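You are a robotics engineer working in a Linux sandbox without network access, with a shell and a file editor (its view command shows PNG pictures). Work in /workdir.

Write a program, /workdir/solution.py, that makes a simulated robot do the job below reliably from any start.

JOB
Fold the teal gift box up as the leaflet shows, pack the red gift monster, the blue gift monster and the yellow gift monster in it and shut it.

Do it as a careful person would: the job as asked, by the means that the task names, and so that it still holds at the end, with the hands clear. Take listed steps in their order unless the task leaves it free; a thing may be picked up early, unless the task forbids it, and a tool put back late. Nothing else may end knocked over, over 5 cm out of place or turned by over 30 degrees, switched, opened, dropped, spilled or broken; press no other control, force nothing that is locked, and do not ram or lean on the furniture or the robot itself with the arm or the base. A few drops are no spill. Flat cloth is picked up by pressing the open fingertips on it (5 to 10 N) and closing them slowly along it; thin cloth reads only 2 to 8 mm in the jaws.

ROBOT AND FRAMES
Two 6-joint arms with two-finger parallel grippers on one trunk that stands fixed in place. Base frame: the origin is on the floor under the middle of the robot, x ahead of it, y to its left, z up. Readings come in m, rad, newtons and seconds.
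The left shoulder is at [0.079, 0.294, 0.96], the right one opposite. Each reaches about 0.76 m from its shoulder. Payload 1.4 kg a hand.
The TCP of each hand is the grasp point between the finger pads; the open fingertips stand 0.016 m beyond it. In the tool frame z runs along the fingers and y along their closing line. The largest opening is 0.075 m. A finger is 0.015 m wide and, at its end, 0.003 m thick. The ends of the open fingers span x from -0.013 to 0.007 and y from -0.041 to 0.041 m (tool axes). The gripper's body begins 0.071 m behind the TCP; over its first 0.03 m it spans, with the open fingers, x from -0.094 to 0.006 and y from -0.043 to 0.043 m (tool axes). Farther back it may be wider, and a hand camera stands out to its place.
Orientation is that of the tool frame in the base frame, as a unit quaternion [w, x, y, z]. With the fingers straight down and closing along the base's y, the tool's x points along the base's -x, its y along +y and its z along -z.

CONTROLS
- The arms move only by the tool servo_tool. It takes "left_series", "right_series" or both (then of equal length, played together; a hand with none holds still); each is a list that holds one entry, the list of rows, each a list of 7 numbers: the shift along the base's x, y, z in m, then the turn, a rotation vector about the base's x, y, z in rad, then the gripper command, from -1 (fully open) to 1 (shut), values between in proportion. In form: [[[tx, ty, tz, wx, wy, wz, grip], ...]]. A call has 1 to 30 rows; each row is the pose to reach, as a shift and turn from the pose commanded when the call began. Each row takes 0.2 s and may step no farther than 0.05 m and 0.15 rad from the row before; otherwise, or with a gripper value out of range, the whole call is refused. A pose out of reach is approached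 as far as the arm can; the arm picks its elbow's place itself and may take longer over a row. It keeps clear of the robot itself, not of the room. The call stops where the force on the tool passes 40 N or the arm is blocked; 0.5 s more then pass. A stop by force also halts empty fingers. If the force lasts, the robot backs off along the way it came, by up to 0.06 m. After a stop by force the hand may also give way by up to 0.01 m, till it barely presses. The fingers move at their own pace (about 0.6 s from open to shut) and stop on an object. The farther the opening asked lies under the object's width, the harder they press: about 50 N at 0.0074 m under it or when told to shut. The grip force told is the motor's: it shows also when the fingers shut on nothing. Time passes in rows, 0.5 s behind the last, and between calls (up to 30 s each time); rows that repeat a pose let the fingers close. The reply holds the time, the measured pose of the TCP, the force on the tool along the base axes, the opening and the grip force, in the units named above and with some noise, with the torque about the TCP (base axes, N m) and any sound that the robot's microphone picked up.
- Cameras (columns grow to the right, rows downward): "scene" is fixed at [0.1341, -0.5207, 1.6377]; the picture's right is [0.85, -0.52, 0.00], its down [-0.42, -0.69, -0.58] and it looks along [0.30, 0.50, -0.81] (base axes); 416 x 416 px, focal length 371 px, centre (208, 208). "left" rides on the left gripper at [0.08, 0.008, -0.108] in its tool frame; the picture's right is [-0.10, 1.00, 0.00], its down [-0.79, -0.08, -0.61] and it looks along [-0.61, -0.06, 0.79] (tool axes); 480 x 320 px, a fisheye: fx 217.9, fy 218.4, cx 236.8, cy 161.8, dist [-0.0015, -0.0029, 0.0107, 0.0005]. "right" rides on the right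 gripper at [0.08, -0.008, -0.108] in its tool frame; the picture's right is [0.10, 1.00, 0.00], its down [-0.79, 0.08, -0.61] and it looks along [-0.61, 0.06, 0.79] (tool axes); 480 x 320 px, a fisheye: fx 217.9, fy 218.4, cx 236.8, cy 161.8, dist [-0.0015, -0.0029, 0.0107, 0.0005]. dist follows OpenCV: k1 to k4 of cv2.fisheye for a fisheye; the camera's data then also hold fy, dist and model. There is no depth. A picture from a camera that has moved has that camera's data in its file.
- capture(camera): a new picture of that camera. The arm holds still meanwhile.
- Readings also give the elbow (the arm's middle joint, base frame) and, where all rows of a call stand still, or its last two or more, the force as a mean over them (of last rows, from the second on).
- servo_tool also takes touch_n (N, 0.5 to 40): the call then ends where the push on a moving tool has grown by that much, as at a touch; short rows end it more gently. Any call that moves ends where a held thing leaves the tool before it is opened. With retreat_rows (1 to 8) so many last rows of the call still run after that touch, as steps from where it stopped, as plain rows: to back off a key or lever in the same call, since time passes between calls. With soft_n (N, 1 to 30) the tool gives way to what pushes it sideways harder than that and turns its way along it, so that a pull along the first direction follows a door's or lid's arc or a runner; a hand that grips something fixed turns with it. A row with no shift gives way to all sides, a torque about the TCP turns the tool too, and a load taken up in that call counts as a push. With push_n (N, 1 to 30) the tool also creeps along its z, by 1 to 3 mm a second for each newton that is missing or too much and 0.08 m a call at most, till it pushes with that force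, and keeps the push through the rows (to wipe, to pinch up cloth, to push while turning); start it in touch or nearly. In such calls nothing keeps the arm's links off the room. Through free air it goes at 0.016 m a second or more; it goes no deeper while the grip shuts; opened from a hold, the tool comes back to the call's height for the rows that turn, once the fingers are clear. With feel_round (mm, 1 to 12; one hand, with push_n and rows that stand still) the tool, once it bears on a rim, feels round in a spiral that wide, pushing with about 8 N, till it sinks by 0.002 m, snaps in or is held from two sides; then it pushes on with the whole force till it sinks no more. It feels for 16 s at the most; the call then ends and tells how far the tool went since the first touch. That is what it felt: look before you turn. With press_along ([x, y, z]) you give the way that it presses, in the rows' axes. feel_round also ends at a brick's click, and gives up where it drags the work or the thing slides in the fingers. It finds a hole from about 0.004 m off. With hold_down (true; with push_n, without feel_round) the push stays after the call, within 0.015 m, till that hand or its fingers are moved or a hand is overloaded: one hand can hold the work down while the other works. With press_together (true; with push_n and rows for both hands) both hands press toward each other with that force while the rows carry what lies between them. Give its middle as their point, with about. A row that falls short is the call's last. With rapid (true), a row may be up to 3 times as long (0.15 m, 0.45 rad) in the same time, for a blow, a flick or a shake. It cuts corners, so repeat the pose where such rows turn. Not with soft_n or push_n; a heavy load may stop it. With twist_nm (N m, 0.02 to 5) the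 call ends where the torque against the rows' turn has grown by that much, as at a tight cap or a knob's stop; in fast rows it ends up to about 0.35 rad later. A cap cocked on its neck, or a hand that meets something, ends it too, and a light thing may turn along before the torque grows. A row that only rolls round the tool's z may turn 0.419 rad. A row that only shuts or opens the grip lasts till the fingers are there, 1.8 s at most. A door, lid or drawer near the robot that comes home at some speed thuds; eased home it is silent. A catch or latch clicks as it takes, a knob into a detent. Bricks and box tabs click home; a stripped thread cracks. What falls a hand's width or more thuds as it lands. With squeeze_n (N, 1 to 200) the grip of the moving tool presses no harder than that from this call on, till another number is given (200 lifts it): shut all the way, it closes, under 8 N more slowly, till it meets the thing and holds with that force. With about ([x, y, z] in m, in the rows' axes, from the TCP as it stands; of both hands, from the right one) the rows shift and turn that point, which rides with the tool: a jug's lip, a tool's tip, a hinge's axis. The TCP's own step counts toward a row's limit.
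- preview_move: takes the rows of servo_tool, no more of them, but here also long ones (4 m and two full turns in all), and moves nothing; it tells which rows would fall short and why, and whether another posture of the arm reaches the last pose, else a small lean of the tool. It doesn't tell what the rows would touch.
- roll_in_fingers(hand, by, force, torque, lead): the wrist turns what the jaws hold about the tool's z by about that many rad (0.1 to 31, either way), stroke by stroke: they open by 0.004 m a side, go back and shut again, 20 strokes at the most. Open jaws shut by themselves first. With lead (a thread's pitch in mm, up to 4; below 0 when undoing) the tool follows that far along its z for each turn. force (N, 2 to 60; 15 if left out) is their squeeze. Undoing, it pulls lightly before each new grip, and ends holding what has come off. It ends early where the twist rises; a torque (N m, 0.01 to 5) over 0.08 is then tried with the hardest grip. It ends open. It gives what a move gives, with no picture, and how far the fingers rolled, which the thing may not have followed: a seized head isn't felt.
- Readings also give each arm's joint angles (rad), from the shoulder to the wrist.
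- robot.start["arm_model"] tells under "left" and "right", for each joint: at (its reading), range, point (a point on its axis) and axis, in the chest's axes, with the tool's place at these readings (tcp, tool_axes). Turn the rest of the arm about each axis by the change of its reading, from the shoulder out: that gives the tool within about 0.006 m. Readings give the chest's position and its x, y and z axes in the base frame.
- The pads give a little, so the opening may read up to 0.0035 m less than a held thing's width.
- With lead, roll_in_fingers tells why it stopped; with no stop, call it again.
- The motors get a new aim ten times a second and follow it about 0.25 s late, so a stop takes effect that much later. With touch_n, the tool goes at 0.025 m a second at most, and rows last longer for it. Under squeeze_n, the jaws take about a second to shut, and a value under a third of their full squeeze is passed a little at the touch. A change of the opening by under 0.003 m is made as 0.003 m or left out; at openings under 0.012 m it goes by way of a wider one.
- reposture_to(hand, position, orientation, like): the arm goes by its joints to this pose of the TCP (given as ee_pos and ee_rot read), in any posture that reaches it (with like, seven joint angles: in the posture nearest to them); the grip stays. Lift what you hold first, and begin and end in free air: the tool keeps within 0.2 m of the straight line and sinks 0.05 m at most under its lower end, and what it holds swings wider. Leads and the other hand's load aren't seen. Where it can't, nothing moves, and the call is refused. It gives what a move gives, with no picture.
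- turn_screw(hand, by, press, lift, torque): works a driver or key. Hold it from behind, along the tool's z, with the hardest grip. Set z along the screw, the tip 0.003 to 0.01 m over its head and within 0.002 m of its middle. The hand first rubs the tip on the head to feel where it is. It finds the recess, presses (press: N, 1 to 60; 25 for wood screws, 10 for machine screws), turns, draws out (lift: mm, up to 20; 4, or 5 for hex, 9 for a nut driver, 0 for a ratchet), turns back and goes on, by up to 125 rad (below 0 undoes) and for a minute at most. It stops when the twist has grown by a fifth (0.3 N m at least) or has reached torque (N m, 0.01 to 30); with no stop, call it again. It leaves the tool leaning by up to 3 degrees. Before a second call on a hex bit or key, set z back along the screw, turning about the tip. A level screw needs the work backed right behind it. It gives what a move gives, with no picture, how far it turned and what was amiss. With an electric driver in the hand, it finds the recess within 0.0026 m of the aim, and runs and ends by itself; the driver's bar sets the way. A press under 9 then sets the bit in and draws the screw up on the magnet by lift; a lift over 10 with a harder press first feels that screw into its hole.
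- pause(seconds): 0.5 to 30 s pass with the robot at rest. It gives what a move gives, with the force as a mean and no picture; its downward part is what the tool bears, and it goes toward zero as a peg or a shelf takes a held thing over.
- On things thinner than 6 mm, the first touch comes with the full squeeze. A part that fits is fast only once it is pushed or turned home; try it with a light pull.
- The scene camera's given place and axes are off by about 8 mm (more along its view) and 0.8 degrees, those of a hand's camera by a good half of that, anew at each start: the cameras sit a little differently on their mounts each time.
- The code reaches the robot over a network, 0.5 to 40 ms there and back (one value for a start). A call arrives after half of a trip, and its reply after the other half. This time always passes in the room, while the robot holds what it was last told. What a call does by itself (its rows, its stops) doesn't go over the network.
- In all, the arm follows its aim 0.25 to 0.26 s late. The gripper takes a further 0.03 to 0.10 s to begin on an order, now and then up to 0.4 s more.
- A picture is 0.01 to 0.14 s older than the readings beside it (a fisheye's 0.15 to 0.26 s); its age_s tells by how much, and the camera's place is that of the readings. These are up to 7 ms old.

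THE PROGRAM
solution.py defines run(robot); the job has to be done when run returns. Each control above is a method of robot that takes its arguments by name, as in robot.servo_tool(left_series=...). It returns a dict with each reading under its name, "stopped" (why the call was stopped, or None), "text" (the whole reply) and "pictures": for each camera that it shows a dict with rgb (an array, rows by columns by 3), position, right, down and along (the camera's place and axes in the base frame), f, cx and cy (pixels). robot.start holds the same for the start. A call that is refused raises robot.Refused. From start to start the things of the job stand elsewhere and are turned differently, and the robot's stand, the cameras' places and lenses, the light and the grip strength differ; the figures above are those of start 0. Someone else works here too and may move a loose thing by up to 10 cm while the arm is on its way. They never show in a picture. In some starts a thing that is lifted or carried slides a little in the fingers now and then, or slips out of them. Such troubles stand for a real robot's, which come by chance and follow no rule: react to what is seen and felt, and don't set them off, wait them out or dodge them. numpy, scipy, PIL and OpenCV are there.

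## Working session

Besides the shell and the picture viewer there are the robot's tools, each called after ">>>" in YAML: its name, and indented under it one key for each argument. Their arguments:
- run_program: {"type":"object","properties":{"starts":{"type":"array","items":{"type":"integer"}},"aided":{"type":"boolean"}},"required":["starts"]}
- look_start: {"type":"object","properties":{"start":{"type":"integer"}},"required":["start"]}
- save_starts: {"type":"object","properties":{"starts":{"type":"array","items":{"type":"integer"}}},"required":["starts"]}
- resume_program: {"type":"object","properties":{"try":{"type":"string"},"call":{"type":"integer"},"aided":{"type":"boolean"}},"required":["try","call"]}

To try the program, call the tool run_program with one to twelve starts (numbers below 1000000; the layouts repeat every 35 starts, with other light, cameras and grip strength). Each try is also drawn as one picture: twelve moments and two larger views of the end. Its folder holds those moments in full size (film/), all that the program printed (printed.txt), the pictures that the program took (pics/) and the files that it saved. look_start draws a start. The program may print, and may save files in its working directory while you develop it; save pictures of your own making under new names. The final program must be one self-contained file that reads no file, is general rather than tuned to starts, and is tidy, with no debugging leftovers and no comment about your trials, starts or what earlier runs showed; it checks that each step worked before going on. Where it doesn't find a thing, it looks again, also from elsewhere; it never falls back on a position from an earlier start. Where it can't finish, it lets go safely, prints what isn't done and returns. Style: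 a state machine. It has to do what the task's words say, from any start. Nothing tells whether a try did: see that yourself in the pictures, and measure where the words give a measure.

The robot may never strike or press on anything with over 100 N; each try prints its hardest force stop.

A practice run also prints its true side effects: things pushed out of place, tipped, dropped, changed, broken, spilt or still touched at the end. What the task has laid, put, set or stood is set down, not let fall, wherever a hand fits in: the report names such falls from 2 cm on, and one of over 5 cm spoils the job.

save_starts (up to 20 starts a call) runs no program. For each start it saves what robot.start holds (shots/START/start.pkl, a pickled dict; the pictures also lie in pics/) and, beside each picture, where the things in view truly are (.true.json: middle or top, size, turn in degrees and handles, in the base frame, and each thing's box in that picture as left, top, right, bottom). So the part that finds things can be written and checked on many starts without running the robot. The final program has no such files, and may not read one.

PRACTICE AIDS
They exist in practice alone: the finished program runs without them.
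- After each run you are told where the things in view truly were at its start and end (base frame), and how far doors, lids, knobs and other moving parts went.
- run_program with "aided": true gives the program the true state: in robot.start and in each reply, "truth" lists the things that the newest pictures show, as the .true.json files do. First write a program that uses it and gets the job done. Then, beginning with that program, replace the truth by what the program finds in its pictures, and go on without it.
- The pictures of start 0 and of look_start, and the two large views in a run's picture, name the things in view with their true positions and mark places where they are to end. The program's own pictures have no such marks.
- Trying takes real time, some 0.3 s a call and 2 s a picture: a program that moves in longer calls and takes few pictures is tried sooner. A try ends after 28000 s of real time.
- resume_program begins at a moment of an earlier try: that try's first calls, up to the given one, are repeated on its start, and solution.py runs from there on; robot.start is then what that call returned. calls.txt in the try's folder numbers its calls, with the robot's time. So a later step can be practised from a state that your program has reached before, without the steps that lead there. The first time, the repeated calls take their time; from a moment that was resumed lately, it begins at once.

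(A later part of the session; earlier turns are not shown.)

```bash
cd /workdir; ls; wc -l src/*; cat src/a_geom.py src/b_arm.py
```

```text
build.sh
dev.py
dry.py
lg.py
o.sh
old
pics
runs
sheet.py
shots
solution.py
src
start0
tmp
view.py
   76 src/a_geom.py
  242 src/b_arm.py
   62 src/c_box.py
  473 src/e_job.py
   83 src/z_dev.py
  936 total
import re

import cv2
import numpy as np
from scipy.ndimage import map_coordinates
from scipy.optimize import least_squares
from scipy.spatial.transform import Rotation

# Lengths are in millimetres, angles in degrees and forces in newtons unless said otherwise.
TABLE = 740.0
EYE = np.eye(3)


class Halt(Exception):
    """A step cannot be carried on."""


def sin(a):
    return np.sin(np.radians(a))


def cos(a):
    return np.cos(np.radians(a))


def wrap(a):
    return (a + 180) % 360 - 180


def norm(v):
    return np.linalg.norm(v, axis=-1)


def expr(w):
    """Rotation matrix of a rotation vector in radians."""
    return cv2.Rodrigues(np.asarray(w, float))[0]


def logr(R):
    return Rotation.from_matrix(R).as_rotvec()


def rot(x=0.0, y=0.0, z=0.0):
    return expr(np.radians([x, y, z]))


def aim(tilt=0.0, pitch=0.0, roll=0.0, yaw=0.0):
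    """Tool orientation in the box's axes. At zero the fingers point down and close along x, with the
    camera to the front; tilt swings them toward +x, pitch toward +y, roll turns the camera toward +x."""
    return rot(z=yaw) @ rot(y=-tilt) @ rot(x=pitch) @ rot(z=90 + roll) @ np.diag([-1.0, 1.0, -1.0])


class Frame:
    """A rigid frame."""

    def __init__(self, R=EYE, p=(0, 0, 0)):
        self.R, self.p = np.array(R, float), np.array(p, float)

    def __call__(self, points):
        return self.p + np.asarray(points, float) @ self.R.T

    def local(self, points):
        return (np.asarray(points, float) - self.p) @ self.R

    def sub(self, R=EYE, at=(0, 0, 0)):
        return Frame(self.R @ R, self(at))

    def turned(self, R, about):
        return self.sub(R, about - R @ about)


WORLD = Frame()


def on_table(x, y, yaw):
    return Frame(rot(z=yaw), (x, y, TABLE))


# ---------------------------------------------------------------- arms

JOINTS = [0, 1, 3, 4, 5, 6]
STIFFNESS = np.array([80, 80, 80, 10, 10, 10]) * 1e3    # N mm per radian
OPEN = 75.0
ROOM_LEFT = 555.0    # the joints keep this side of the wall at the table's left end
ELBOW_BENT = 0.4    # radians; a straighter elbow gains no reach
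MAX_LEAD = 125.0    # a command much farther from the tool than this counts as blocked


def meets_trunk(tool, margin=0):
    x, _, z = tool([(80, 0, -115), (0, 0, 0), (-20, 35, -90), (-20, -35, -90), (-44, 0, -170)]).T
    return np.any((x < 196 + margin) & (z < 878 + margin))


class Chain:
    """Kinematics of one arm; joint angles are in radians."""

    def __init__(self, model, chest):
        self.points = (np.array(model["point"])[JOINTS] + chest) * 1000
        axes = np.array(model["axis"])[JOINTS]
        self.axes = axes / norm(axes)[:, None]
        self.zero = np.array(model["at"])[JOINTS]
        self.low, self.high = np.array(model["range"])[JOINTS].T
        self.low[2] = ELBOW_BENT
        self.tool = Frame(expr(logr(np.array(model["tool_axes"]).T)), (np.array(model["tcp"]) + chest) * 1000)

    def links(self, q):
        """The tool's frame, and each joint's place and axis."""
        R, t, points, axes = EYE, np.zeros(3), np.empty((6, 3)), np.empty((6, 3))
        for i in range(6):
            points[i], axes[i] = R @ self.points[i] + t, R @ self.axes[i]
            R = R @ expr(self.axes[i] * (q[i] - self.zero[i]))
            t = points[i] - R @ self.points[i]
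        return Frame(R @ self.tool.R, R @ self.tool.p + t), points, axes

    def pose(self, q):
        return self.links(q)[0]

    def jacobian(self, q, point=(0, 0, 0)):
        tool, points, axes = self.links(q)
        return np.cross(axes, tool(point) - points).T

    def solve(self, goal, q, point=(0, 0, 0), margin=0.04):
        """Joint angles that bring this point of the tool to its goal, the tool leaning where it must.
        With them come the distance and the angle (degrees) that are left."""
        low, high, target = self.low + margin, self.high - margin, goal(point)
        for i in range(80):
            tool, points, axes = self.links(q)
            weight = 200 if i < 20 else 25
            e = np.r_[target - tool(point), weight * logr(goal.R @ tool.R.T)]
            J = np.vstack([np.cross(axes, tool(point) - points).T, weight * axes.T])
            pull = J.T @ e
            J = J * ~((q <= low) & (pull < 0) | (q >= high) & (pull > 0))
            dq = np.linalg.solve(J.T @ J + (1 + 0.05 * e @ e + 30 * norm(e[:3])) * np.eye(6), J.T @ e)
            if e @ e < 1e-4 or i > 20 and np.abs(dq).max() < 1e-4:
                break
            q = np.clip(q + dq * min(1, 0.4 / np.abs(dq).max()), low, high)
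        return q, norm(e[:3]), np.degrees(norm(e[3:]) / weight)


class Way:
    """A way-point: a point of the hand goes to `at` in `frame`, with the tool turned as R and pushing with `push`.
    `finger` picks that point: the middle of the tips (0), the tip on the tool's +y (1) or -y (-1) side."""

    def __init__(self, frame, at, R, gap=None, finger=0, push=(0, 0, 0), point=(0, 0, 16), step=40, turn=8, rows=1, stay=0, slack=10):
        self.at, self.R, self.push = frame(at), frame.R @ R, frame.R @ np.array(push, float)
        self.gap, self.finger, self.point = gap, finger, np.array(point, float)
        self.step, self.turn, self.rows, self.stay, self.slack = step, np.radians(turn), rows, stay, slack

    def offset(self, gap):
        return self.point + (0, self.finger * gap / 2, 0)

    def tool(self):
        return Frame(self.R, self.at - self.R @ self.offset(self.gap or 0))


class Arm:
    """One arm: its calibration, and commands that allow for its soft, rubbing joints."""

    def __init__(self, name, start):
        self.name, self.side = name, -1 if name == "left" else 1
        self.chain = Chain(start["arm_model"][name], start["chest position"])
        self.offset, self.reach = np.zeros(6), np.zeros(3)
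        self.q = self.chain.zero
        self.read(start)
        self.gap = self.opening
        self.anchor()

    def read(self, reply):
        w, x, y, z = reply[self.name + "_ee_rot"]
        self.told = Frame(Rotation.from_quat([x, y, z, w]).as_matrix(), np.array(reply[self.name + "_ee_pos"]) * 1000)
        self.before, self.q = self.q, np.array(reply[self.name + "_joint angles"])[JOINTS]
        self.opening = reply[self.name + "_opening"] * 1000

    def anchor(self):
        """Take the measured pose as the commanded one, as the robot does after a stop."""
        self.sent, self.sent_q, self.goal = self.told, self.q.copy(), self.q.copy()
        self.sense, self.trim, self.load = np.zeros(6), np.zeros(6), np.zeros(6)
        self.push = np.zeros(3)

    def pose(self, q=None):
        """Where the tool truly is at these joint readings."""
        return self.chain.pose((self.q if q is None else q) + self.offset).sub(at=self.reach)

    def solve(self, frame, q, point=(0, 0, 16)):
        q, miss, lean = self.chain.solve(frame.sub(at=-self.reach), q + self.offset, point + self.reach)
        return q - self.offset, miss, lean

    def friction(self, q):
        """How far each joint trails its command, in radians."""
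        tool, points, _ = self.chain.links(q)
        centres = np.array([points[2], points[3], points[4], points[5] + 50 * tool.R[:, 2]])
        weight = (norm((centres - points[0])[:, :2]) - 20) @ [7.4, 7.4, 8.8, 6.9]
        return np.array([0.004, 3e-6 * weight, 0.019, 0.019, 0.015, 0.014])

    def plan(self, ways):
        """Rows of (joint angles, push, push's joint lead, gap) through the way-points."""
        q, push, gap, rows = self.goal, self.push, self.gap, []
        tool = self.pose(q)
        for way in ways:
            start, turn = tool(way.offset(gap)), logr(way.R @ tool.R.T)
            last_gap = gap if way.gap is None else way.gap
            n = int(max(way.rows, np.ceil(norm(way.at - start) / way.step), np.ceil(norm(turn) / way.turn)))
            for k in np.arange(1, n + 1) / n:
                R, g, f = expr(turn * k) @ tool.R, gap + (last_gap - gap) * k, push + (way.push - push) * k
                target = Frame(R, start + (way.at - start) * k - R @ way.offset(g))
                q, miss, lean = self.solve(target, q, way.offset(g))
                if miss > 2 or lean > (way.slack if k == 1 else 30):
                    raise Halt(f"the {self.name} hand cannot reach {target.p.round()}")
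                load = self.chain.jacobian(q, way.offset(g) + self.reach).T @ f / STIFFNESS
                load *= min(1, MAX_LEAD / max(norm(self.chain.jacobian(q) @ load), 1))
                if meets_trunk(self.chain.pose(q + load)):
                    raise Halt(f"the {self.name} hand would meet the trunk at {target.p.round()}")
                if self.chain.links(q)[1][:, 1].max() > ROOM_LEFT:
                    raise Halt(f"the {self.name} arm would come near the wall at {target.p.round()}")
                rows.append((q, f, load, g))
            rows += rows[-1:] * way.stay
            tool, push, gap = self.pose(q), way.push, last_gap
        return rows

    def command(self, q, push, load, gap):
        change = q - self.goal
        self.sense = np.clip(self.sense + change / 0.003, -1, 1)
        self.trim *= np.exp(-np.abs(change) / 0.15)
        self.goal, self.push, self.load, self.gap = q, push, load, gap
        return self.lead(q)

    def lead(self, q):
        return np.clip(q + self.sense * self.friction(q) + self.trim + self.load, self.chain.low + 0.01, self.chain.high - 0.01)

    def force(self, lag):
        """The push of the fingertips that this lag of the joints amounts to."""
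        weights = 1 / self.friction(self.q).clip(0.008)
        J = (self.chain.jacobian(self.q, (0, 0, 16)) / STIFFNESS * weights).T
        return np.linalg.lstsq(J, lag * weights, rcond=None)[0]

    def observe(self, limit):
        """Take what the joints trail by, beyond their friction, into the next commands."""
        lag, rub, moved = self.sent_q - self.q - self.load, self.friction(self.q), self.q - self.before
        self.trim = np.where(np.abs(moved) > 0.002, lag - np.sign(moved) * rub, np.clip(self.trim, lag - rub, lag + rub))
        self.trim *= min(1, limit / max(norm(self.force(self.trim)), 0.01))

    def follow(self, q, push, load, gap):
        self.goal, self.push, self.load, self.gap = q, push, load, gap
        self.sense = np.clip((q - self.q) / 0.003, -1, 1)
        return self.lead(q)

    def error(self):
        return self.pose(self.goal).p - self.pose().p


class Rig:
    """Both arms, moved together."""

    def __init__(self, robot):
        self.robot, self.reply = robot, robot.start
        self.arms = self.left, self.right = Arm("left", robot.start), Arm("right", robot.start)

    def plans(self, paths):
        """The arms' rows, of one length."""
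        plans = {arm: arm.plan(ways if isinstance(ways, list) else [ways]) or [(arm.goal, arm.push, arm.load, arm.gap)]
                 for arm, ways in paths.items()}
        return [{arm: plan[min(i, len(plan) - 1)] for arm, plan in plans.items()} for i in range(max(map(len, plans.values())))]

    def move(self, paths, hold=0, laden=False):
        """Go through the way-points at one go."""
        steps = self.plans(paths)
        self.play([{arm: (arm.command(*row), row[3]) for arm, row in step.items()} for step in steps + steps[-1:] * hold], laden)

    def track(self, paths, limit=5):
        """Go row by row, and make up for whatever holds the hands back, up to `limit` newtons."""
        for step in self.plans(paths):
            for arm in step:
                arm.observe(limit)
            self.play([{arm: (arm.follow(*row), row[3]) for arm, row in step.items()}])

    def settle(self, *arms, within=1.5, tries=2, limit=2):
        for _ in range(tries):
            off = {arm: [] for arm in arms if norm(arm.error()) > within}
            if off:
                self.track(off, limit)

    def play(self, steps, laden=False):
        """Send rows of joint angles and gaps. Unless `laden`, it is no matter if something leaves the jaws."""
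        while steps:
            steps = self.in_short_rows(steps)
            done = self.send(steps[:30])
            stop = self.reply["stopped"] or next((key for key in self.reply if " hand " in key), None)
            if stop and (laden or "left the tool" not in stop):
                for arm in steps[0]:
                    arm.anchor()
                raise Halt(f"the move was cut short ({stop})")
            steps = steps[done:]

    @staticmethod
    def in_short_rows(steps):
        rows, last = [], {arm: (arm.sent_q, arm.sent) for arm in steps[0]}
        for step in steps:
            for n in range(1, 60):
                parts = {arm: np.linspace(last[arm][0], q, n + 1)[1:] for arm, (q, _) in step.items()}
                poses = {arm: [last[arm][1]] + [arm.chain.pose(q) for q in part] for arm, part in parts.items()}
                if all(norm(a.p - b.p) < 48 and norm(logr(a.R @ b.R.T)) < 0.146 for p in poses.values() for a, b in zip(p, p[1:])):
                    break
            rows += [{arm: (parts[arm][i], step[arm][1]) for arm in step} for i in range(n)]
            last = {arm: (parts[arm][-1], poses[arm][-1]) for arm in step}
        return rows

    def send(self, rows):
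        """One call of the robot; gives the number of rows that it got through."""
        def entry(arm, q, gap):
            pose = arm.chain.pose(q)
            return [*((pose.p - arm.sent.p) / 1000).tolist(), *logr(pose.R @ arm.sent.R.T).tolist(), float(np.clip(1 - 2 * gap / OPEN, -1, 1))]
        self.reply = self.robot.servo_tool(**{arm.name + "_series": [[entry(arm, *row[arm]) for row in rows]] for arm in rows[0]})
        for arm in self.arms:
            arm.read(self.reply)
        stop = re.search(r"row (\d+)", self.reply["stopped"] or "")
        for arm, (q, _) in rows[-1].items():
            arm.sent_q, arm.sent = (arm.q.copy(), arm.told) if stop else (q, arm.chain.pose(q))
        return max(1, int(stop[1]) - 1) if stop else len(rows)
```

```bash
cd /workdir; cat src/c_box.py src/e_job.py
```

```text
# ---------------------------------------------------------------- the box

# Box axes: origin under the base's middle, +x to the right, +y toward the lid.
# Each panel is given on the flat blank: parent, a point of its crease, the way from the crease outward, outline.
CARD = 3.0
MID = CARD / 2


def both_halves(half):
    return half + [(-x, y) for x, y in reversed(half)]


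def blank_panels():
    panels = {
        "base": (None, None, None, both_halves([(89, -74), (89, 74)])),
        "front wall": ("base", (0, -74), (0, -1), both_halves([(90, -123.5), (90, -74)])),
        "wall top": ("front wall", (0, -123.5), (0, -1), both_halves([(86, -130), (86, -123.5)])),
        "inner wall": ("wall top", (0, -130), (0, -1),
                       both_halves([(33, -176), (33, -179), (66, -179), (66, -176), (83, -176), (85.5, -130)])),
        "back wall": ("base", (0, 74), (0, 1), both_halves([(88.5, 74), (88.5, 123)])),
        "lid": ("back wall", (0, 123), (0, 1), both_halves([(84.5, 123), (84.5, 261)])),
        "lid flap": ("lid", (0, 261), (0, 1), both_halves([(79, 261), (68, 301)]))}
    right = {
        "side": ("base", (89, 0), (1, 0), [(89, -71), (138, -71), (138, 71), (89, 71)]),
        "front ear": ("side", (114, -71), (0, -1), [(92, -71), (92, -129), (126, -129), (136, -109), (136.5, -71)]),
        "back ear": ("side", (114, 71), (0, 1), [(92.5, 71), (136.5, 71), (136, 107), (126, 127), (92.5, 127)]),
        "lid wing": ("lid", (84.5, 190), (1, 0),
                     [(84.5, 129), (93, 132), (104, 142), (115, 156), (125.5, 175), (125.5, 238), (84.5, 254)])}
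    for s, hand in (-1, "left "), (1, "right "):
        for name, (parent, pivot, out, outline) in right.items():
            panels[hand + name] = (hand + parent if parent == "side" else parent, (s * pivot[0], pivot[1]),
                                   (s * out[0], out[1]), [(s * x, y) for x, y in outline[::s]])
    return panels


PANELS = blank_panels()
CREASES = [name for name in PANELS if name != "base"]


class Box:
    """The box's place on the table and the angle of each crease."""

    def __init__(self, x, y, yaw, angles=None):
        self.place = np.array([x, y, yaw], float)
        self.angles = {name: 0.0 for name in CREASES} | (angles or {})

    @property
    def frame(self):
        return on_table(*self.place)

    def bent(self, angles):
        return Box(*self.place, self.angles | angles)

    def panel(self, name, angle=None):
        """The frame that takes points of the flat blank to where this panel has them."""
        if name == "base":
            return self.frame
        parent, pivot, out, _ = PANELS[name]
        angle = self.angles[name] if angle is None else angle
        return self.panel(parent).turned(rot(out[1] * angle, -out[0] * angle), np.array([*pivot, MID]))


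# ---------------------------------------------------------------- the job
STOP = ()
NEXT = None
K_SIDE = 12.0    # N mm per degree


def rest(most):
    return max(0.0, 0.6 * (most - 10))


def side_name(s):
    return "left side" if s < 0 else "right side"


def crease(B, name, s):
    """A frame on the crease of a panel that hangs on the flat part of the box, with the panel toward s times x."""
    _, (x, y), out, _ = PANELS[name]
    return B.sub(rot(z=np.degrees(np.arctan2(s * out[1], s * out[0]))), (x, y + 12 * ("wing" in name), MID))


def swung(s, angle, r, off=0):
    """In a crease's frame, the place r from the crease and off behind the panel."""
    return s * (r * cos(angle) + off * sin(angle)), 0, r * sin(angle) - off * cos(angle)


class Job(Rig):
    FIRST = "drag"

    def step(self, state):
        return getattr(self, state)()

    def look(self):
        return self.robot.box()

    def rep(self, tag, *arms, **k):
        rep(self, tag, *arms, **k)

    def drag(self):
        L, R = self.arms
        L.offset = np.array([-11.4, 10.9, -1.6, 4.2, 2.1, -11.]) * 1e-3
        R.offset = np.array([-21.9, 13.9, -5.9, 12.2, -31.7, 14.2]) * 1e-3
        L.reach = R.reach = np.array([0, 0, -4.0])
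        self.move({R: Way(WORLD, (330, -250, 900), aim(-20, 0, yaw=-90)), L: Way(WORLD, (330, 200, 900), aim(yaw=-90))}, hold=3)
        self.robot.capture(camera="left")
        goal = np.array([410, 170, -85.0])
        for _ in range(2):
            box = self.look()
            B, p = box.frame, np.array([-40, 0, 3.0])
            if norm((goal - box.place) * (1, 1, 4)) < 15:
                break
            way = (goal - box.place)[:2] / norm((goal - box.place)[:2])
            self.move({L: [Way(B, p + (0, 0, 25), aim(), OPEN), Way(B, p, aim(), step=6), Way(B, p, aim(), push=(0, 0, -10), rows=2)]})
            self.rep("down", L)
            ways = []
            for k in np.linspace(0.1, 1, 10):
                F = on_table(*(box.place + (goal - box.place) * k))
                ways.append(Way(F, p, aim(), push=F.R.T @ np.r_[5 * way, -10], step=20))
            self.move({L: ways})
            self.rep("dragged", L)
            self.move({L: [Way(F, p, aim(), rows=2), Way(F, p + (0, 0, 40), aim())]})
            self.rep("up", L)
        return "scoop"

    def scoop(self):
        L, R = self.arms
        B, holder = self.look().frame, aim(-30, 12)
        self.move({L: Way(B, (-152, 0, 25), aim(5), OPEN, 1), R: Way(B, (120, 0, 25), holder, 0)})
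        self.move({R: [Way(B, (120, 0, 3), holder, step=6), Way(B, (120, 0, 3), holder, push=(0, 0, -18), rows=3)],
                   L: [Way(B, (-150, 0, 0), aim(5), None, 1, (0, 0, -1), step=6), Way(B, (-150, 0, 0), aim(5), None, 1, (0, 0, -1), rows=2),
                       Way(B, (-138, 0, 0), aim(5), None, 1, (7, 0, -2), rows=4)]})
        self.rep("push", L, R)
        c = B.local(L.pose()((0, OPEN / 2, 16))) + (0, 0, 16)
        self.move({L: [Way(B, c, aim(5), None, 1, (7, 0, 0), rows=7), Way(B, c, aim(5, 35), None, 1, (7, 0, 0), turn=4),
                       Way(B, c, aim(32, 35), None, 1, (4.3, 0, 0), turn=5), Way(B, c, aim(49, 35), None, 1, (3, 0, 0), turn=5),
                       Way(B, c + (10, 0, -3), aim(57, 29), None, 1, (1, 0, 0), turn=5), Way(B, c + (22, 0, -5), aim(64, 15), None, 1, turn=5)]})
        self.rep("in", L)
        self.move({L: Way(L.pose(L.goal), (0, 0, 16), EYE, 0, rows=4)}, hold=2)
        self.rep("grip", L)
        self.move({R: [Way(B, (120, 0, 10), holder, rows=3), Way(B, (190, 0, 100), aim(-45, 15), 45)]})
        self.B = B
        return "raise_sides"

    def on_side(self, B, s, angle, r=17, pitch=15, **k):
        return Way(B, (s * (89 + r * cos(angle)), 0, MID + r * sin(angle)), aim(-s * (90 - angle), pitch), **k)

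    def raise_sides(self):
        L, R = self.arms
        B = self.B
        self.move({L: [Way(B, (-106, 0, 50), aim(64, 15), step=15), Way(B, (-106, 0, 105), aim(80, 15), step=15)],
                   R: Way(B, (160, 0, 58), aim(-64, 25), 50, -1)})
        self.move({R: Way(B, (108, 0, 33), aim(-64, 25), 50, -1, step=15)})
        self.rep("under", L, R, F=B)
        up = B.sub(at=(0, 0, 45))
        self.move({L: self.on_side(up, -1, 18, step=10), R: self.on_side(up, 1, 26, 22, 25, finger=-1, step=5)})
        self.rep("level", L, R, F=B)
        self.move({L: self.on_side(up, -1, 26, rows=4), R: self.on_side(up, 1, 26, 22, 25, gap=0, finger=-1, rows=4)}, hold=2)
        self.rep("grip", L, R, F=B)
        self.move({a: [self.on_side(B.sub(at=(0, 0, 45 * min(1, 1.6 * (1 - k)))), a.side, 26 + 70 * k, 20 + 3 * a.side, 20 + 5 * a.side)
                       for k in np.linspace(0.1, 1, 10)] for a in self.arms})
        self.rep("both", L, R, F=B)
        self.move({a: [self.on_side(B, a.side, x, 20 + 3 * a.side, 20 + 5 * a.side) for x in np.linspace(89, 55, 5)]
                   + [self.on_side(B, a.side, 52, 20 + 3 * a.side, 20 + 5 * a.side, gap=30, rows=2), self.on_side(B, a.side, 52, 75, 20)] for a in self.arms})
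        self.rep("free", L, R, F=B)
        return "left_side"

    def hold(self, arm, B, at, R, force=12):
        at = np.array([*at, CARD])
        return [Way(B, at + (0, 0, 65), R, 0, stay=1), Way(B, at + (0, 0, 22), R, step=25), Way(B, at, R, step=6), Way(B, at, R, push=(0, 0, -force), rows=3)]

    def let_go(self, arm):
        f = arm.pose(arm.goal)
        return [Way(WORLD, f((0, 0, 16)), f.R, rows=2), Way(WORLD, f((0, 0, 16)) + (0, 0, 75), f.R)]

    def press_side(self, arm, other, top):
        box = self.look()
        B, s, name, r = box.frame, arm.side, side_name(arm.side), 37
        start = box.angles[name]

        def at(angle, r=r, off=0, force=0, **k):
            push = force * np.array([-s * sin(angle), 0, cos(angle)]) - (0, 0, force / 4)
            return Way(B, B.local(box.panel(name, angle)((s * (89 + r), 0, -off))), aim(-s * 48, 15), 30, -s, push, **k)
        self.move({other: self.hold(other, B, (-s * 25, 0), aim(s * 35, 15)), arm: [at(start, 70, 10), at(start, r, 8)]})
        self.rep("ready", arm, other)
        self.move({arm: [at(a, force=min(5 + (a - 60) / 40, 0.15 * (a - start))) for a in np.linspace(start, 135, 10)]})
        self.rep("135", arm)
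        force = 7
        for _ in range(5):
            self.move({arm: at(top, force=force, rows=2)})
            x, _, z = B.local(arm.pose()((0, -s * arm.opening / 2, 16)))
            angle = np.degrees(np.arctan2(z - MID - 2.5, s * x - 89)) % 360
            self.rep(f"top {angle:.0f}", arm)
            if angle > top - 2:
                break
            force += min(4, 0.8 + 0.2 * (top - angle))
        self.move({arm: [at(a, force=max(0, a - 90) / 12) for a in np.linspace(145, 82, 7)] + [at(78, 80, 10)], other: []})
        self.move({other: self.let_go(other)})
        self.rep("off", arm)

    def left_side(self):
        self.press_side(self.left, self.right, 160)
        return "right_side"

    def right_side(self):
        self.press_side(self.right, self.left, 160)
        return "left_ears"

    def fold_ear(self, arm, s, end, tilt, pitch):
        """end: -1 front ear, 1 back ear."""
        box = self.look()
        B, side = box.frame, side_name(s)
        ear, start = side[:-4] + ("front ear" if end < 0 else "back ear"), box.angles[side]
        flank = -26 if end < 0 else 7

        def at(angle, lean, gap, off=0, high=0, force=0, near=0, **k):
            F = box.bent({side: lean}).panel(ear, angle)
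            t = np.interp(angle, (25, 65, 140, 175), (38, 35, 35, 38) if end < 0 else (40, 35, 35, 38))
            gap = min(gap, t * sin(max(90, angle)) + np.interp(angle, (115, 150, 175), (26, 7, 0)))
            p = F((s * (89 + 46), end * (71 + t), -8 * max(0, cos(angle))))
            push = force * 44 / t * F.R[:, 2] @ B.R * (angle < 100, 1, 0)
            ways = [Way(B, B.local(p) + (s * off, -end * near, high), aim(-s * tilt, a), gap, s, push, (flank, 0, -4), **k)
                    for a in np.arange(np.interp(angle, (0, 60), pitch), -20, -2)]
            return next(way for way in ways if not meets_trunk(way.tool(), 3))
        out = 14 - 58 * sin(box.angles[ear])
        self.move({arm: [at(0, start, 30, out, 45, near=18, stay=2), at(0, start, 30, out, near=18, step=20, stay=1)]})
        self.rep("beside", arm)
        lean = 75 if end < 0 else 83
        self.move({arm: [at(0, start, 30, 20, force=0.4, near=11, step=12), at(0, 89, 30, force=0.9, near=5, step=12), at(15, 89, 30, force=1.3),
                         at(30, 87, 35, force=1.4), at(45, 85, 42, force=1.4), at(60, lean + 4, 56, force=1.4)]})
        self.rep("begun", arm)
        self.move({arm: [at(a, lean, 70, force=1 + a / 140) for a in (75, 90, 105, 120, 135)]})
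        self.rep("swept", arm)
        shut = at(175, 88 - tilt, 2, rows=2)
        self.move({arm: [at(150, lean, 26, force=2.2), at(163, 88 - tilt, 15, force=2.4), shut]}, hold=2)
        self.rep("pinched", arm)

        def outside(x, gap, high=0, **k):
            return Way(B, (s * x, B.local(shut.at)[1], 48 + high), B.R.T @ shut.R, gap, -s, point=(flank, 0, -4), **k)
        self.move({arm: [outside(93, 20), outside(91, OPEN, rows=4, stay=1), outside(100, OPEN, 10), outside(105, OPEN, 50)]})
        self.rep("off", arm)

    def left_ears(self):
        L, R = self.arms
        B = self.look().frame
        self.move({R: self.hold(R, B, (25, 0), aim(-35, 15)), L: Way(B, (-150, -90, 85), aim(15, 5))})
        self.fold_ear(L, -1, -1, 10, (0, 8))
        self.fold_ear(L, -1, 1, 15, (8, 8))
        self.move({R: self.let_go(R)})
        return "right_ears"

    def right_ears(self):
        L, R = self.arms
        B = self.look().frame
        self.move({R: Way(B, (140, -80, 100), aim(-22, 5)), L: self.hold(L, B, (-25, 0), aim(35, 15))})
        self.fold_ear(R, 1, -1, 12, (0, 8))
        self.fold_ear(R, 1, 1, 22, (33, 33))
        self.move({L: self.let_go(L), R: Way(B, (170, -60, 120), aim(-30, 25))})
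        return "tip_forward"

    def rock(self, end, angle, grip):
        """Tip the box over its front (end -1) or back (1) crease, so that this wall stays up a little."""
        L = self.left
        B = self.look().frame

        def at(a, back=0, **k):
            F = B.turned(rot(x=-end * a), np.array([0, 74 * end, 0]))
            way = Way(F, grip((0, 0, 16)) + (0, 0, back), grip.R, **k)
            way.push = np.array([0, 0, -min(3.0, a / 5)])
            return way
        self.move({L: [at(0, 65, gap=36, stay=1), at(0, step=15), at(0, gap=0, stay=2)]})
        self.rep("grip", L)
        self.move({L: [at(a, turn=5) for a in np.linspace(0, angle, 11)[1:]]})
        self.rep("tipped", L, F=B)
        self.move({L: [at(a) for a in np.linspace(angle, 0, 8)[1:]] + [at(0, gap=36, stay=2), at(0, 70)]})
        self.rep("back", L, F=B)

    def tip_forward(self):
        self.rock(-1, 54, Way(WORLD, (-55, 71, 22), aim(0, 0, -90)).tool())
        return "front_wall"

    def take_wall(self, arm, B, grip):
        self.move({arm: [grip(B, 65, gap=36, stay=1), grip(B, step=15), grip(B, gap=0, stay=2)]})
        self.rep("taken", arm)

    def raise_panel(self, arm, other, name, grip, goal, slant, top=92):
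        """The other hand tips the box, so that this one can take the panel by its edge and bend it up."""
        B, s = self.look().frame, arm.side

        def tipped(angle):
            return goal.turned(rot(x=angle), np.array([0, -74, 0]))

        def edge(tip, angle, r=22, **k):
            return Way(crease(tipped(tip), name, s), swung(s, angle, r), aim(-s * (90 - angle), slant), **k)

        def under(out, low, **k):
            return Way(crease(tipped(tip), name, s), (s * out, 0, -low), aim(-s * (90 - first), slant), OPEN, -s, **k)
        tip, first = (14, 30) if "wing" in name else (19, 14)
        self.move({arm: edge(tip, 55, 150, gap=60)})
        self.take_wall(other, B, grip)
        self.move({other: [grip(B, 10, step=5), grip(goal, 10, step=15, turn=5), grip(tipped(tip), stay=1)]})
        self.rep("moved", other, F=goal)
        self.move({arm: [under(75, 26, stay=1), under(22, 32, step=15, stay=1), edge(tip, first, gap=0, finger=-s, rows=5, stay=2)]})
        self.rep("edge", arm, F=goal)
        if arm.opening < 1:
            raise Halt("missed")
        path = [(tip * max(0, 1 - (a - first) / 48), a) for a in np.linspace(first, top, int((top - first) / 8) + 1)[1:]]
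        self.move({arm: [edge(*p, turn=12) for p in path], other: [grip(tipped(p[0])) for p in path]})
        self.rep("up", arm, other, F=goal)
        free = rest(top) + 22
        self.move({arm: [edge(0, a) for a in np.linspace(top, free + 5, 4)[1:]] + [edge(0, free, gap=60, rows=3, stay=1), edge(0, free, 80)]})
        self.rep("off", arm)

    def press_panel(self, arm, name, slant, r=33):
        box, s = self.look(), arm.side
        C, start = crease(box.frame, name, s), box.angles[name]

        def at(angle, r=r, off=0, force=0, **k):
            push = force * np.array([-s * sin(angle), 0, cos(angle)]) - (0, 0, force / 4)
            return Way(C, swung(s, angle, r, off), aim(-s * np.interp(angle, (60, 120), (48, 38)), slant), 30, -s, push, **k)
        self.move({arm: [at(start, 70, 10), at(start, r + 5, 6)]})
        self.rep("ready", arm)
        self.move({arm: [at(a, force=min(4.5 + (a - 60) / 50, 0.14 * (a - start))) for a in np.linspace(start, 135, 10)]})
        self.rep("135", arm)
        self.move({arm: [at(150, force=6.5), at(165, force=7.5), at(174, force=11, rows=3)]}, hold=1)
        self.rep("top", arm)
        self.move({arm: [at(a, force=max(0, a - 100) / 14) for a in np.linspace(165, 90, 7)] + [at(80, 90, 10)]})
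        self.rep("off", arm)

    def wing(self, arm, other):
        s, name = arm.side, side_name(arm.side)[:-4] + "lid wing"

        def grip(F, high=0, **k):
            return Way(F, (-s * 89.5, 15, 26 + high), aim(0, 5 - 5 * s), **k)
        goal = on_table(340, 130, -90)
        self.raise_panel(arm, other, name, grip, goal, 23 + 9 * s)
        self.move({other: [grip(goal, gap=36, stay=2), grip(goal, 60)]})
        self.move({other: self.hold(other, self.look().frame, (-s * 25, 195), aim(s * (26 - 4 * s), 12 - 4 * s), 8)})
        self.press_panel(arm, name, 15 + 5 * s)
        self.move({other: self.let_go(other)})
        self.rep("done", arm)

    def right_wing(self):
        self.wing(self.right, self.left)
        return "back_wall"

    def left_wing(self):
        self.wing(self.left, self.right)
        return "right_wing"

    def back_wall(self):
        """The left hand turns the box to the left and rolls it over onto its back wall."""
        L, R = self.arms
        B, goal = self.look().frame, on_table(400, 50, 0)

        def grip(F, high=0, **k):
            return Way(F, (0, -70, 24 + high), aim(0, 38, 0, -90), **k)

        def rolled(angle, **k):
            way = grip(goal.turned(rot(x=-angle), np.array([0, 74, 0])), **k)
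            way.push = np.array([0, 0, -min(2.5, angle / 10)])
            return way
        self.move({R: Way(WORLD, (400, -150, 880), aim(-20, 20, yaw=-90))})
        self.take_wall(L, B, grip)
        self.move({L: [grip(B, 5, step=5), grip(goal, 5, step=15, turn=6), grip(goal, stay=1)]})
        self.rep("carried", L, F=goal)
        self.move({L: [rolled(a) for a in np.linspace(0, 90, 15)[1:]]}, hold=1)
        self.rep("rolled", L, F=goal)
        self.move({L: [rolled(a) for a in np.linspace(90, 0, 13)[1:]] + [grip(goal, gap=40, stay=2), grip(goal, 60)]})
        self.rep("back", L, F=goal)
        return "lid_flap"

    def lid_flap(self):
        L = self.left
        box = self.look()
        B, wall = box.frame, box.angles["back wall"]

        def edge(lid, angle, r=22, along=0, slant=35, **k):
            hinge = crease(B.turned(rot(x=lid), np.array([0, 74, MID])), "lid flap", -1)
            return Way(hinge, np.add(swung(-1, angle, r), (0, along, 0)), aim(90 - angle, slant), **({"turn": 12} | k))
        self.move({L: [Way(B, (-120, 100, 200), aim(20, 35, 0, -90), OPEN), edge(wall, 10, 30, -120, stay=1), edge(wall, 8, 22, -10, step=20, stay=1)]})
        self.rep("around", L, F=B)
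        self.move({L: edge(wall, 5, along=-10, gap=0, rows=4, stay=2)})
        self.rep("edge", L, F=B)
        top = 120
        self.move({L: [edge(wall + (25 - wall) * k, 5 + (top - 5) * k, along=-10) for k in np.linspace(0, 1, 15)[1:]]}, hold=1)
        self.rep("flap in", L, F=B)
        free = rest(top) + 8
        self.move({L: [edge(25 + (wall - 25) * k, top + (free - top) * k, along=-10) for k in np.linspace(0, 1, 6)[1:]]
                   + [edge(wall, free, along=-10, gap=60, rows=3, stay=1), edge(wall, free, 70, -30), Way(B, (-100, 240, 200), aim(50, 35, 0, -90))]})
        self.rep("off", L, F=B)
        return "pack"

    def pack(self):
        L, R = self.arms
        self.robot.capture(camera="scene")
        toys = sorted((t for n, t in self.robot.truth.items() if n.startswith("gift monster")), key=lambda t: -t["centre"][1])
        for toy, spot in zip(toys, ((-40, 32), (36, 32), (-40, -24))):
            x, y, _ = np.array(toy["centre"]) * 1000
            radial = np.degrees(np.arctan2(y + 300, x - 60))
            T, B = on_table(x, y, radial - 90 + wrap(4 * (toy["yaw"] - radial)) / 4), self.look().frame
            lean = 35

            def take(high, **k):
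                return Way(T, (0, 0, 17 + high), aim(0, lean), point=(-3, 0, 6), **k)

            def put(high, **k):
                return Way(B, (*spot, 17 + high), aim(0, lean, 0, -12), point=(-3, 0, 6), **k)
            self.move({R: [take(80, gap=OPEN, stay=2), take(30, stay=1)]})
            self.settle(R)
            self.move({R: [take(6, step=10), take(6, gap=26, stay=4)]})
            self.rep(f"taken {self.reply['right_finger_force']}", R, F=T)
            self.move({R: [take(90, step=25), put(90, stay=1), put(45, step=20, stay=1)]})
            self.settle(R)
            self.move({R: put(4, step=10, stay=1)})
            self.rep("put", R)
            self.move({R: [put(4, gap=56, stay=2), put(90, step=25)]})
            print([(np.round(B.local(np.array(t["centre"]) * 1000)), t["tilt"]) for n, t in self.robot.truth.items() if n.startswith("gift monster")])
        return "shut"

    def on_lid(self, box, wall, lid, d=122, off=0, force=0, drag=0, B=None, **k):
        """The left fingertips on the outside of the lid, d from its crease."""
        F = box.bent({"back wall": wall, "lid": lid}).panel("lid")
        at, push = box.frame.local(F((0, 123 + d, -off))), box.frame.R.T @ F.R @ (0, -drag, force)
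        return Way(B or box.frame, at, aim(np.interp(wall + lid, (40, 90, 160), (82, 60, 35)), np.interp(wall + lid, (40, 120), (38, 20)), 0, -90), 0, push=push, **k)

    def shut(self):
        L, R = self.arms
        box = self.look()
        B, start, holder = box.frame, box.angles["back wall"], aim(-27, 8, 0, -90)
        self.move({L: [self.on_lid(box, start, 0, 165, -20), self.on_lid(box, start, 0, 160, 28), self.on_lid(box, start, 0, 118, 22)], R: self.hold(R, B, (12, -8), holder, 6)})
        self.rep("ready", L, R)
        self.move({L: [self.on_lid(box, a, 0, force=max(0, a - 35) / 45) for a in np.linspace(start, 90, 7)]
                   + [self.on_lid(box, 90, a, 122 - a / 3, force=1.6, drag=a / 22) for a in (7, 14, 21)]})
        self.rep("leaning", L, R)
        self.move({R: [Way(B, (12, -8, CARD), holder, rows=2), Way(B, (12, -40, 70), holder, step=20), Way(B, (12, -100, 80), holder), Way(B, (10, -130, 75), aim(-45, 10, 0, -90))]})
        self.rep("free", L, R)
        self.move({L: [self.on_lid(box, 90, a, 115 - (a - 21) / 3, force=1.7, drag=1.3) for a in np.linspace(28, 66, 7)]})
        self.rep("low", L, R)
        return "tuck"

    def tuck(self):
        L, R = self.arms
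        box = self.look()

        def steer(y, z, force=0, **k):
            return Way(box.frame, (10, y, z), aim(-45, 10, 0, -90), 0, push=(0, force, 0), **k)
        self.move({R: [steer(-100, 74, stay=1), steer(-78, 76, 0.5, step=8), steer(-62, 73, 2.5, step=5)], L: self.on_lid(box, 88, 68, 100, force=2, drag=1.5)})
        self.rep("bent", L, R)
        self.move({R: steer(-61, 60, 2.8, rows=4), L: self.on_lid(box, 88, 80, 100, force=3, drag=1.5, rows=4)})
        self.rep("in", L, R)
        self.move({R: steer(-110, 70, rows=3)})
        self.rep("off", L, R)
        for force in 5, 9, 14:
            self.move({L: self.on_lid(box, 90, 90, 100, force=force, drag=-force / 3, rows=3)}, hold=1)
            self.rep(f"press {force}", L)
        self.move({L: [self.on_lid(box, 90, 90, 100, rows=3), self.on_lid(box, 90, 90, 100, 90)]}, hold=5)
        self.rep("clear", L)
        return None

    def front_wall(self):
        L, R = self.arms
        box = self.look()
        B, start = box.frame, box.angles["front wall"]

        def inner(wall, top, fold):
            return box.bent({"front wall": wall, "wall top": top, "inner wall": fold}).panel("inner wall")

        def lift(wall, force, gap=OPEN, off=(0, 0, 0), **k):
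            curl = 2 * force
            return Way(B, B.local(inner(wall, curl, curl)((-10, -176, 0))) + (0, 0, -np.interp(wall, (20, 30), (14, 20))) + off, aim(15, 0, -90), gap, -1, (0, force, 0), **({'step': 12} | k))

        def bend(wall, top, pitch, force, gap=0, r=26, **k):
            return Way(B, B.local(inner(wall, top, 90 - pitch - wall - top)((-10, -130 - r, MID))), aim(15, pitch, -90), gap,
                       push=(0, -force * sin(wall), -force * cos(wall)), **k)

        def over(wall, top, fold, gap, push=(0, 0), off=(0, 0, 0), **k):
            F, total = inner(wall, top, fold), wall + top + fold
            edge = B.local(F((-10, -176, 0))) + (0, -5, -11)
            face = B.local(F((-10, -166, 0))) + (0, np.interp(total, (150, 210), (-2.5, 0)), 0)
            p = edge + (face - edge) * np.clip((total - 85) / 30, 0, 1)
            return Way(B, p + off, aim(15, 0, -90), gap, 1, (0, *push), **({'step': 10} | k))
        self.move({R: self.hold(R, B, (25, 35), aim(-38, 15, 40)), L: [Way(B, (-90, -60, 110), aim(15, 0, -45)), lift(start, 0, off=(0, -7, 80), stay=1), lift(start, 0, off=(0, -7, 0), step=15)]})
        self.rep("ready", L, R)
        self.move({L: [lift(start, 0.5, off=(0, 2, 0), stay=1), lift(30, 1), lift(40, 1.1), lift(50, 1.3), lift(60, 1.5), lift(72, 1.7, 60), lift(85, 2, 45), lift(90, 3, 45, stay=1)]})
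        self.rep("first", L, R)
        self.move({L: [lift(70, 1.2, 40), lift(55, 0.5, 40), lift(42, 0, 40, (0, -10, 0)), lift(42, 0, 40, (0, -10, 40), stay=1),
                       over(40, 0, 0, 0, off=(0, -10, 30), stay=1), over(40, 0, 0, 0, off=(0, -10, -3), step=15)]})
        self.rep("second", L, R)
        self.move({L: [over(41, 0, 0, 0, (0.6, 0), (0, 2, -3), stay=1), over(50, 2, 1, 0, (0.9, 0), (0, 1, -2)), over(60, 3, 2, 0, (1.2, 0)), over(76, 4, 4, 15, (1.7, 0)),
                       over(90, 8, 7, 40, (3.2, -1))]})
        self.rep("upright", L, R)
        self.move({L: [over(91, 18, 13, 55, (5, -3)), over(91, 36, 12, 70, (4, -3.6)), over(91, 55, 11, 75, (2.8, -4))]})
        self.rep("up", L, R)
        self.move({L: [over(90, 75, 10, 75, (1.5, -4.5)), over(89, 88, 14, 75, (0.5, -6.3))]})
        self.rep("level", L, R)
        self.move({L: [over(85, 90, 32, 75, (-0.8, -7.2)), over(78, 90, 52, 65, (-1.5, -6.3))]})
        self.rep("over", L, R)
        self.move({L: [over(82, 90, 62, 40, (-1, -5), rows=2), over(88, 90, 75, 22, (0, -3), rows=2)]})
        self.rep("down", L, R)
        self.B = B
        return "latch"

    def latch(self):
        L, R = self.arms
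        B = self.B

        def at(gap, down=0, y=0, z=14, pitch=0, **k):
            return Way(B, (-10, -70.5 + y, z), aim(15, pitch, -90), gap, push=(0, 0, -down), **k)
        for gap, down in (12, 3), (4, 6), (7.5, 10), (11, 10), (15, 5):
            self.move({L: at(gap, down, rows=2)}, hold=2)
            self.rep(f"pinched {gap} {down}", L)
            print(self.reply["text"][-200:] if "click" in self.reply["text"] else "")
        self.move({L: [at(40, stay=2), at(40, z=80)]})
        self.rep("off", L, R)
        self.move({R: self.let_go(R)})
        return None

    def seat(self):
        L, R = self.arms
        B = self.look().frame

        def at(z, down=0, **k):
            return Way(B, (-20, -69.5, z), aim(15, 5), 0, push=(0, 0, -down), **k)
        self.move({L: [at(100, stay=2), at(65, stay=1)], R: Way(B, (170, -60, 120), aim(-30, 25))})
        self.rep("over", L)
        for down in 5, 10, 16, 24, 30:
            self.move({L: at(54, down, step=6, rows=2)}, hold=1)
            self.rep(f"press {down}", L)
        self.move({L: [at(54, rows=3), at(100)]})
        self.rep("off", L)
        self.robot.capture(camera="left")
        return None
```

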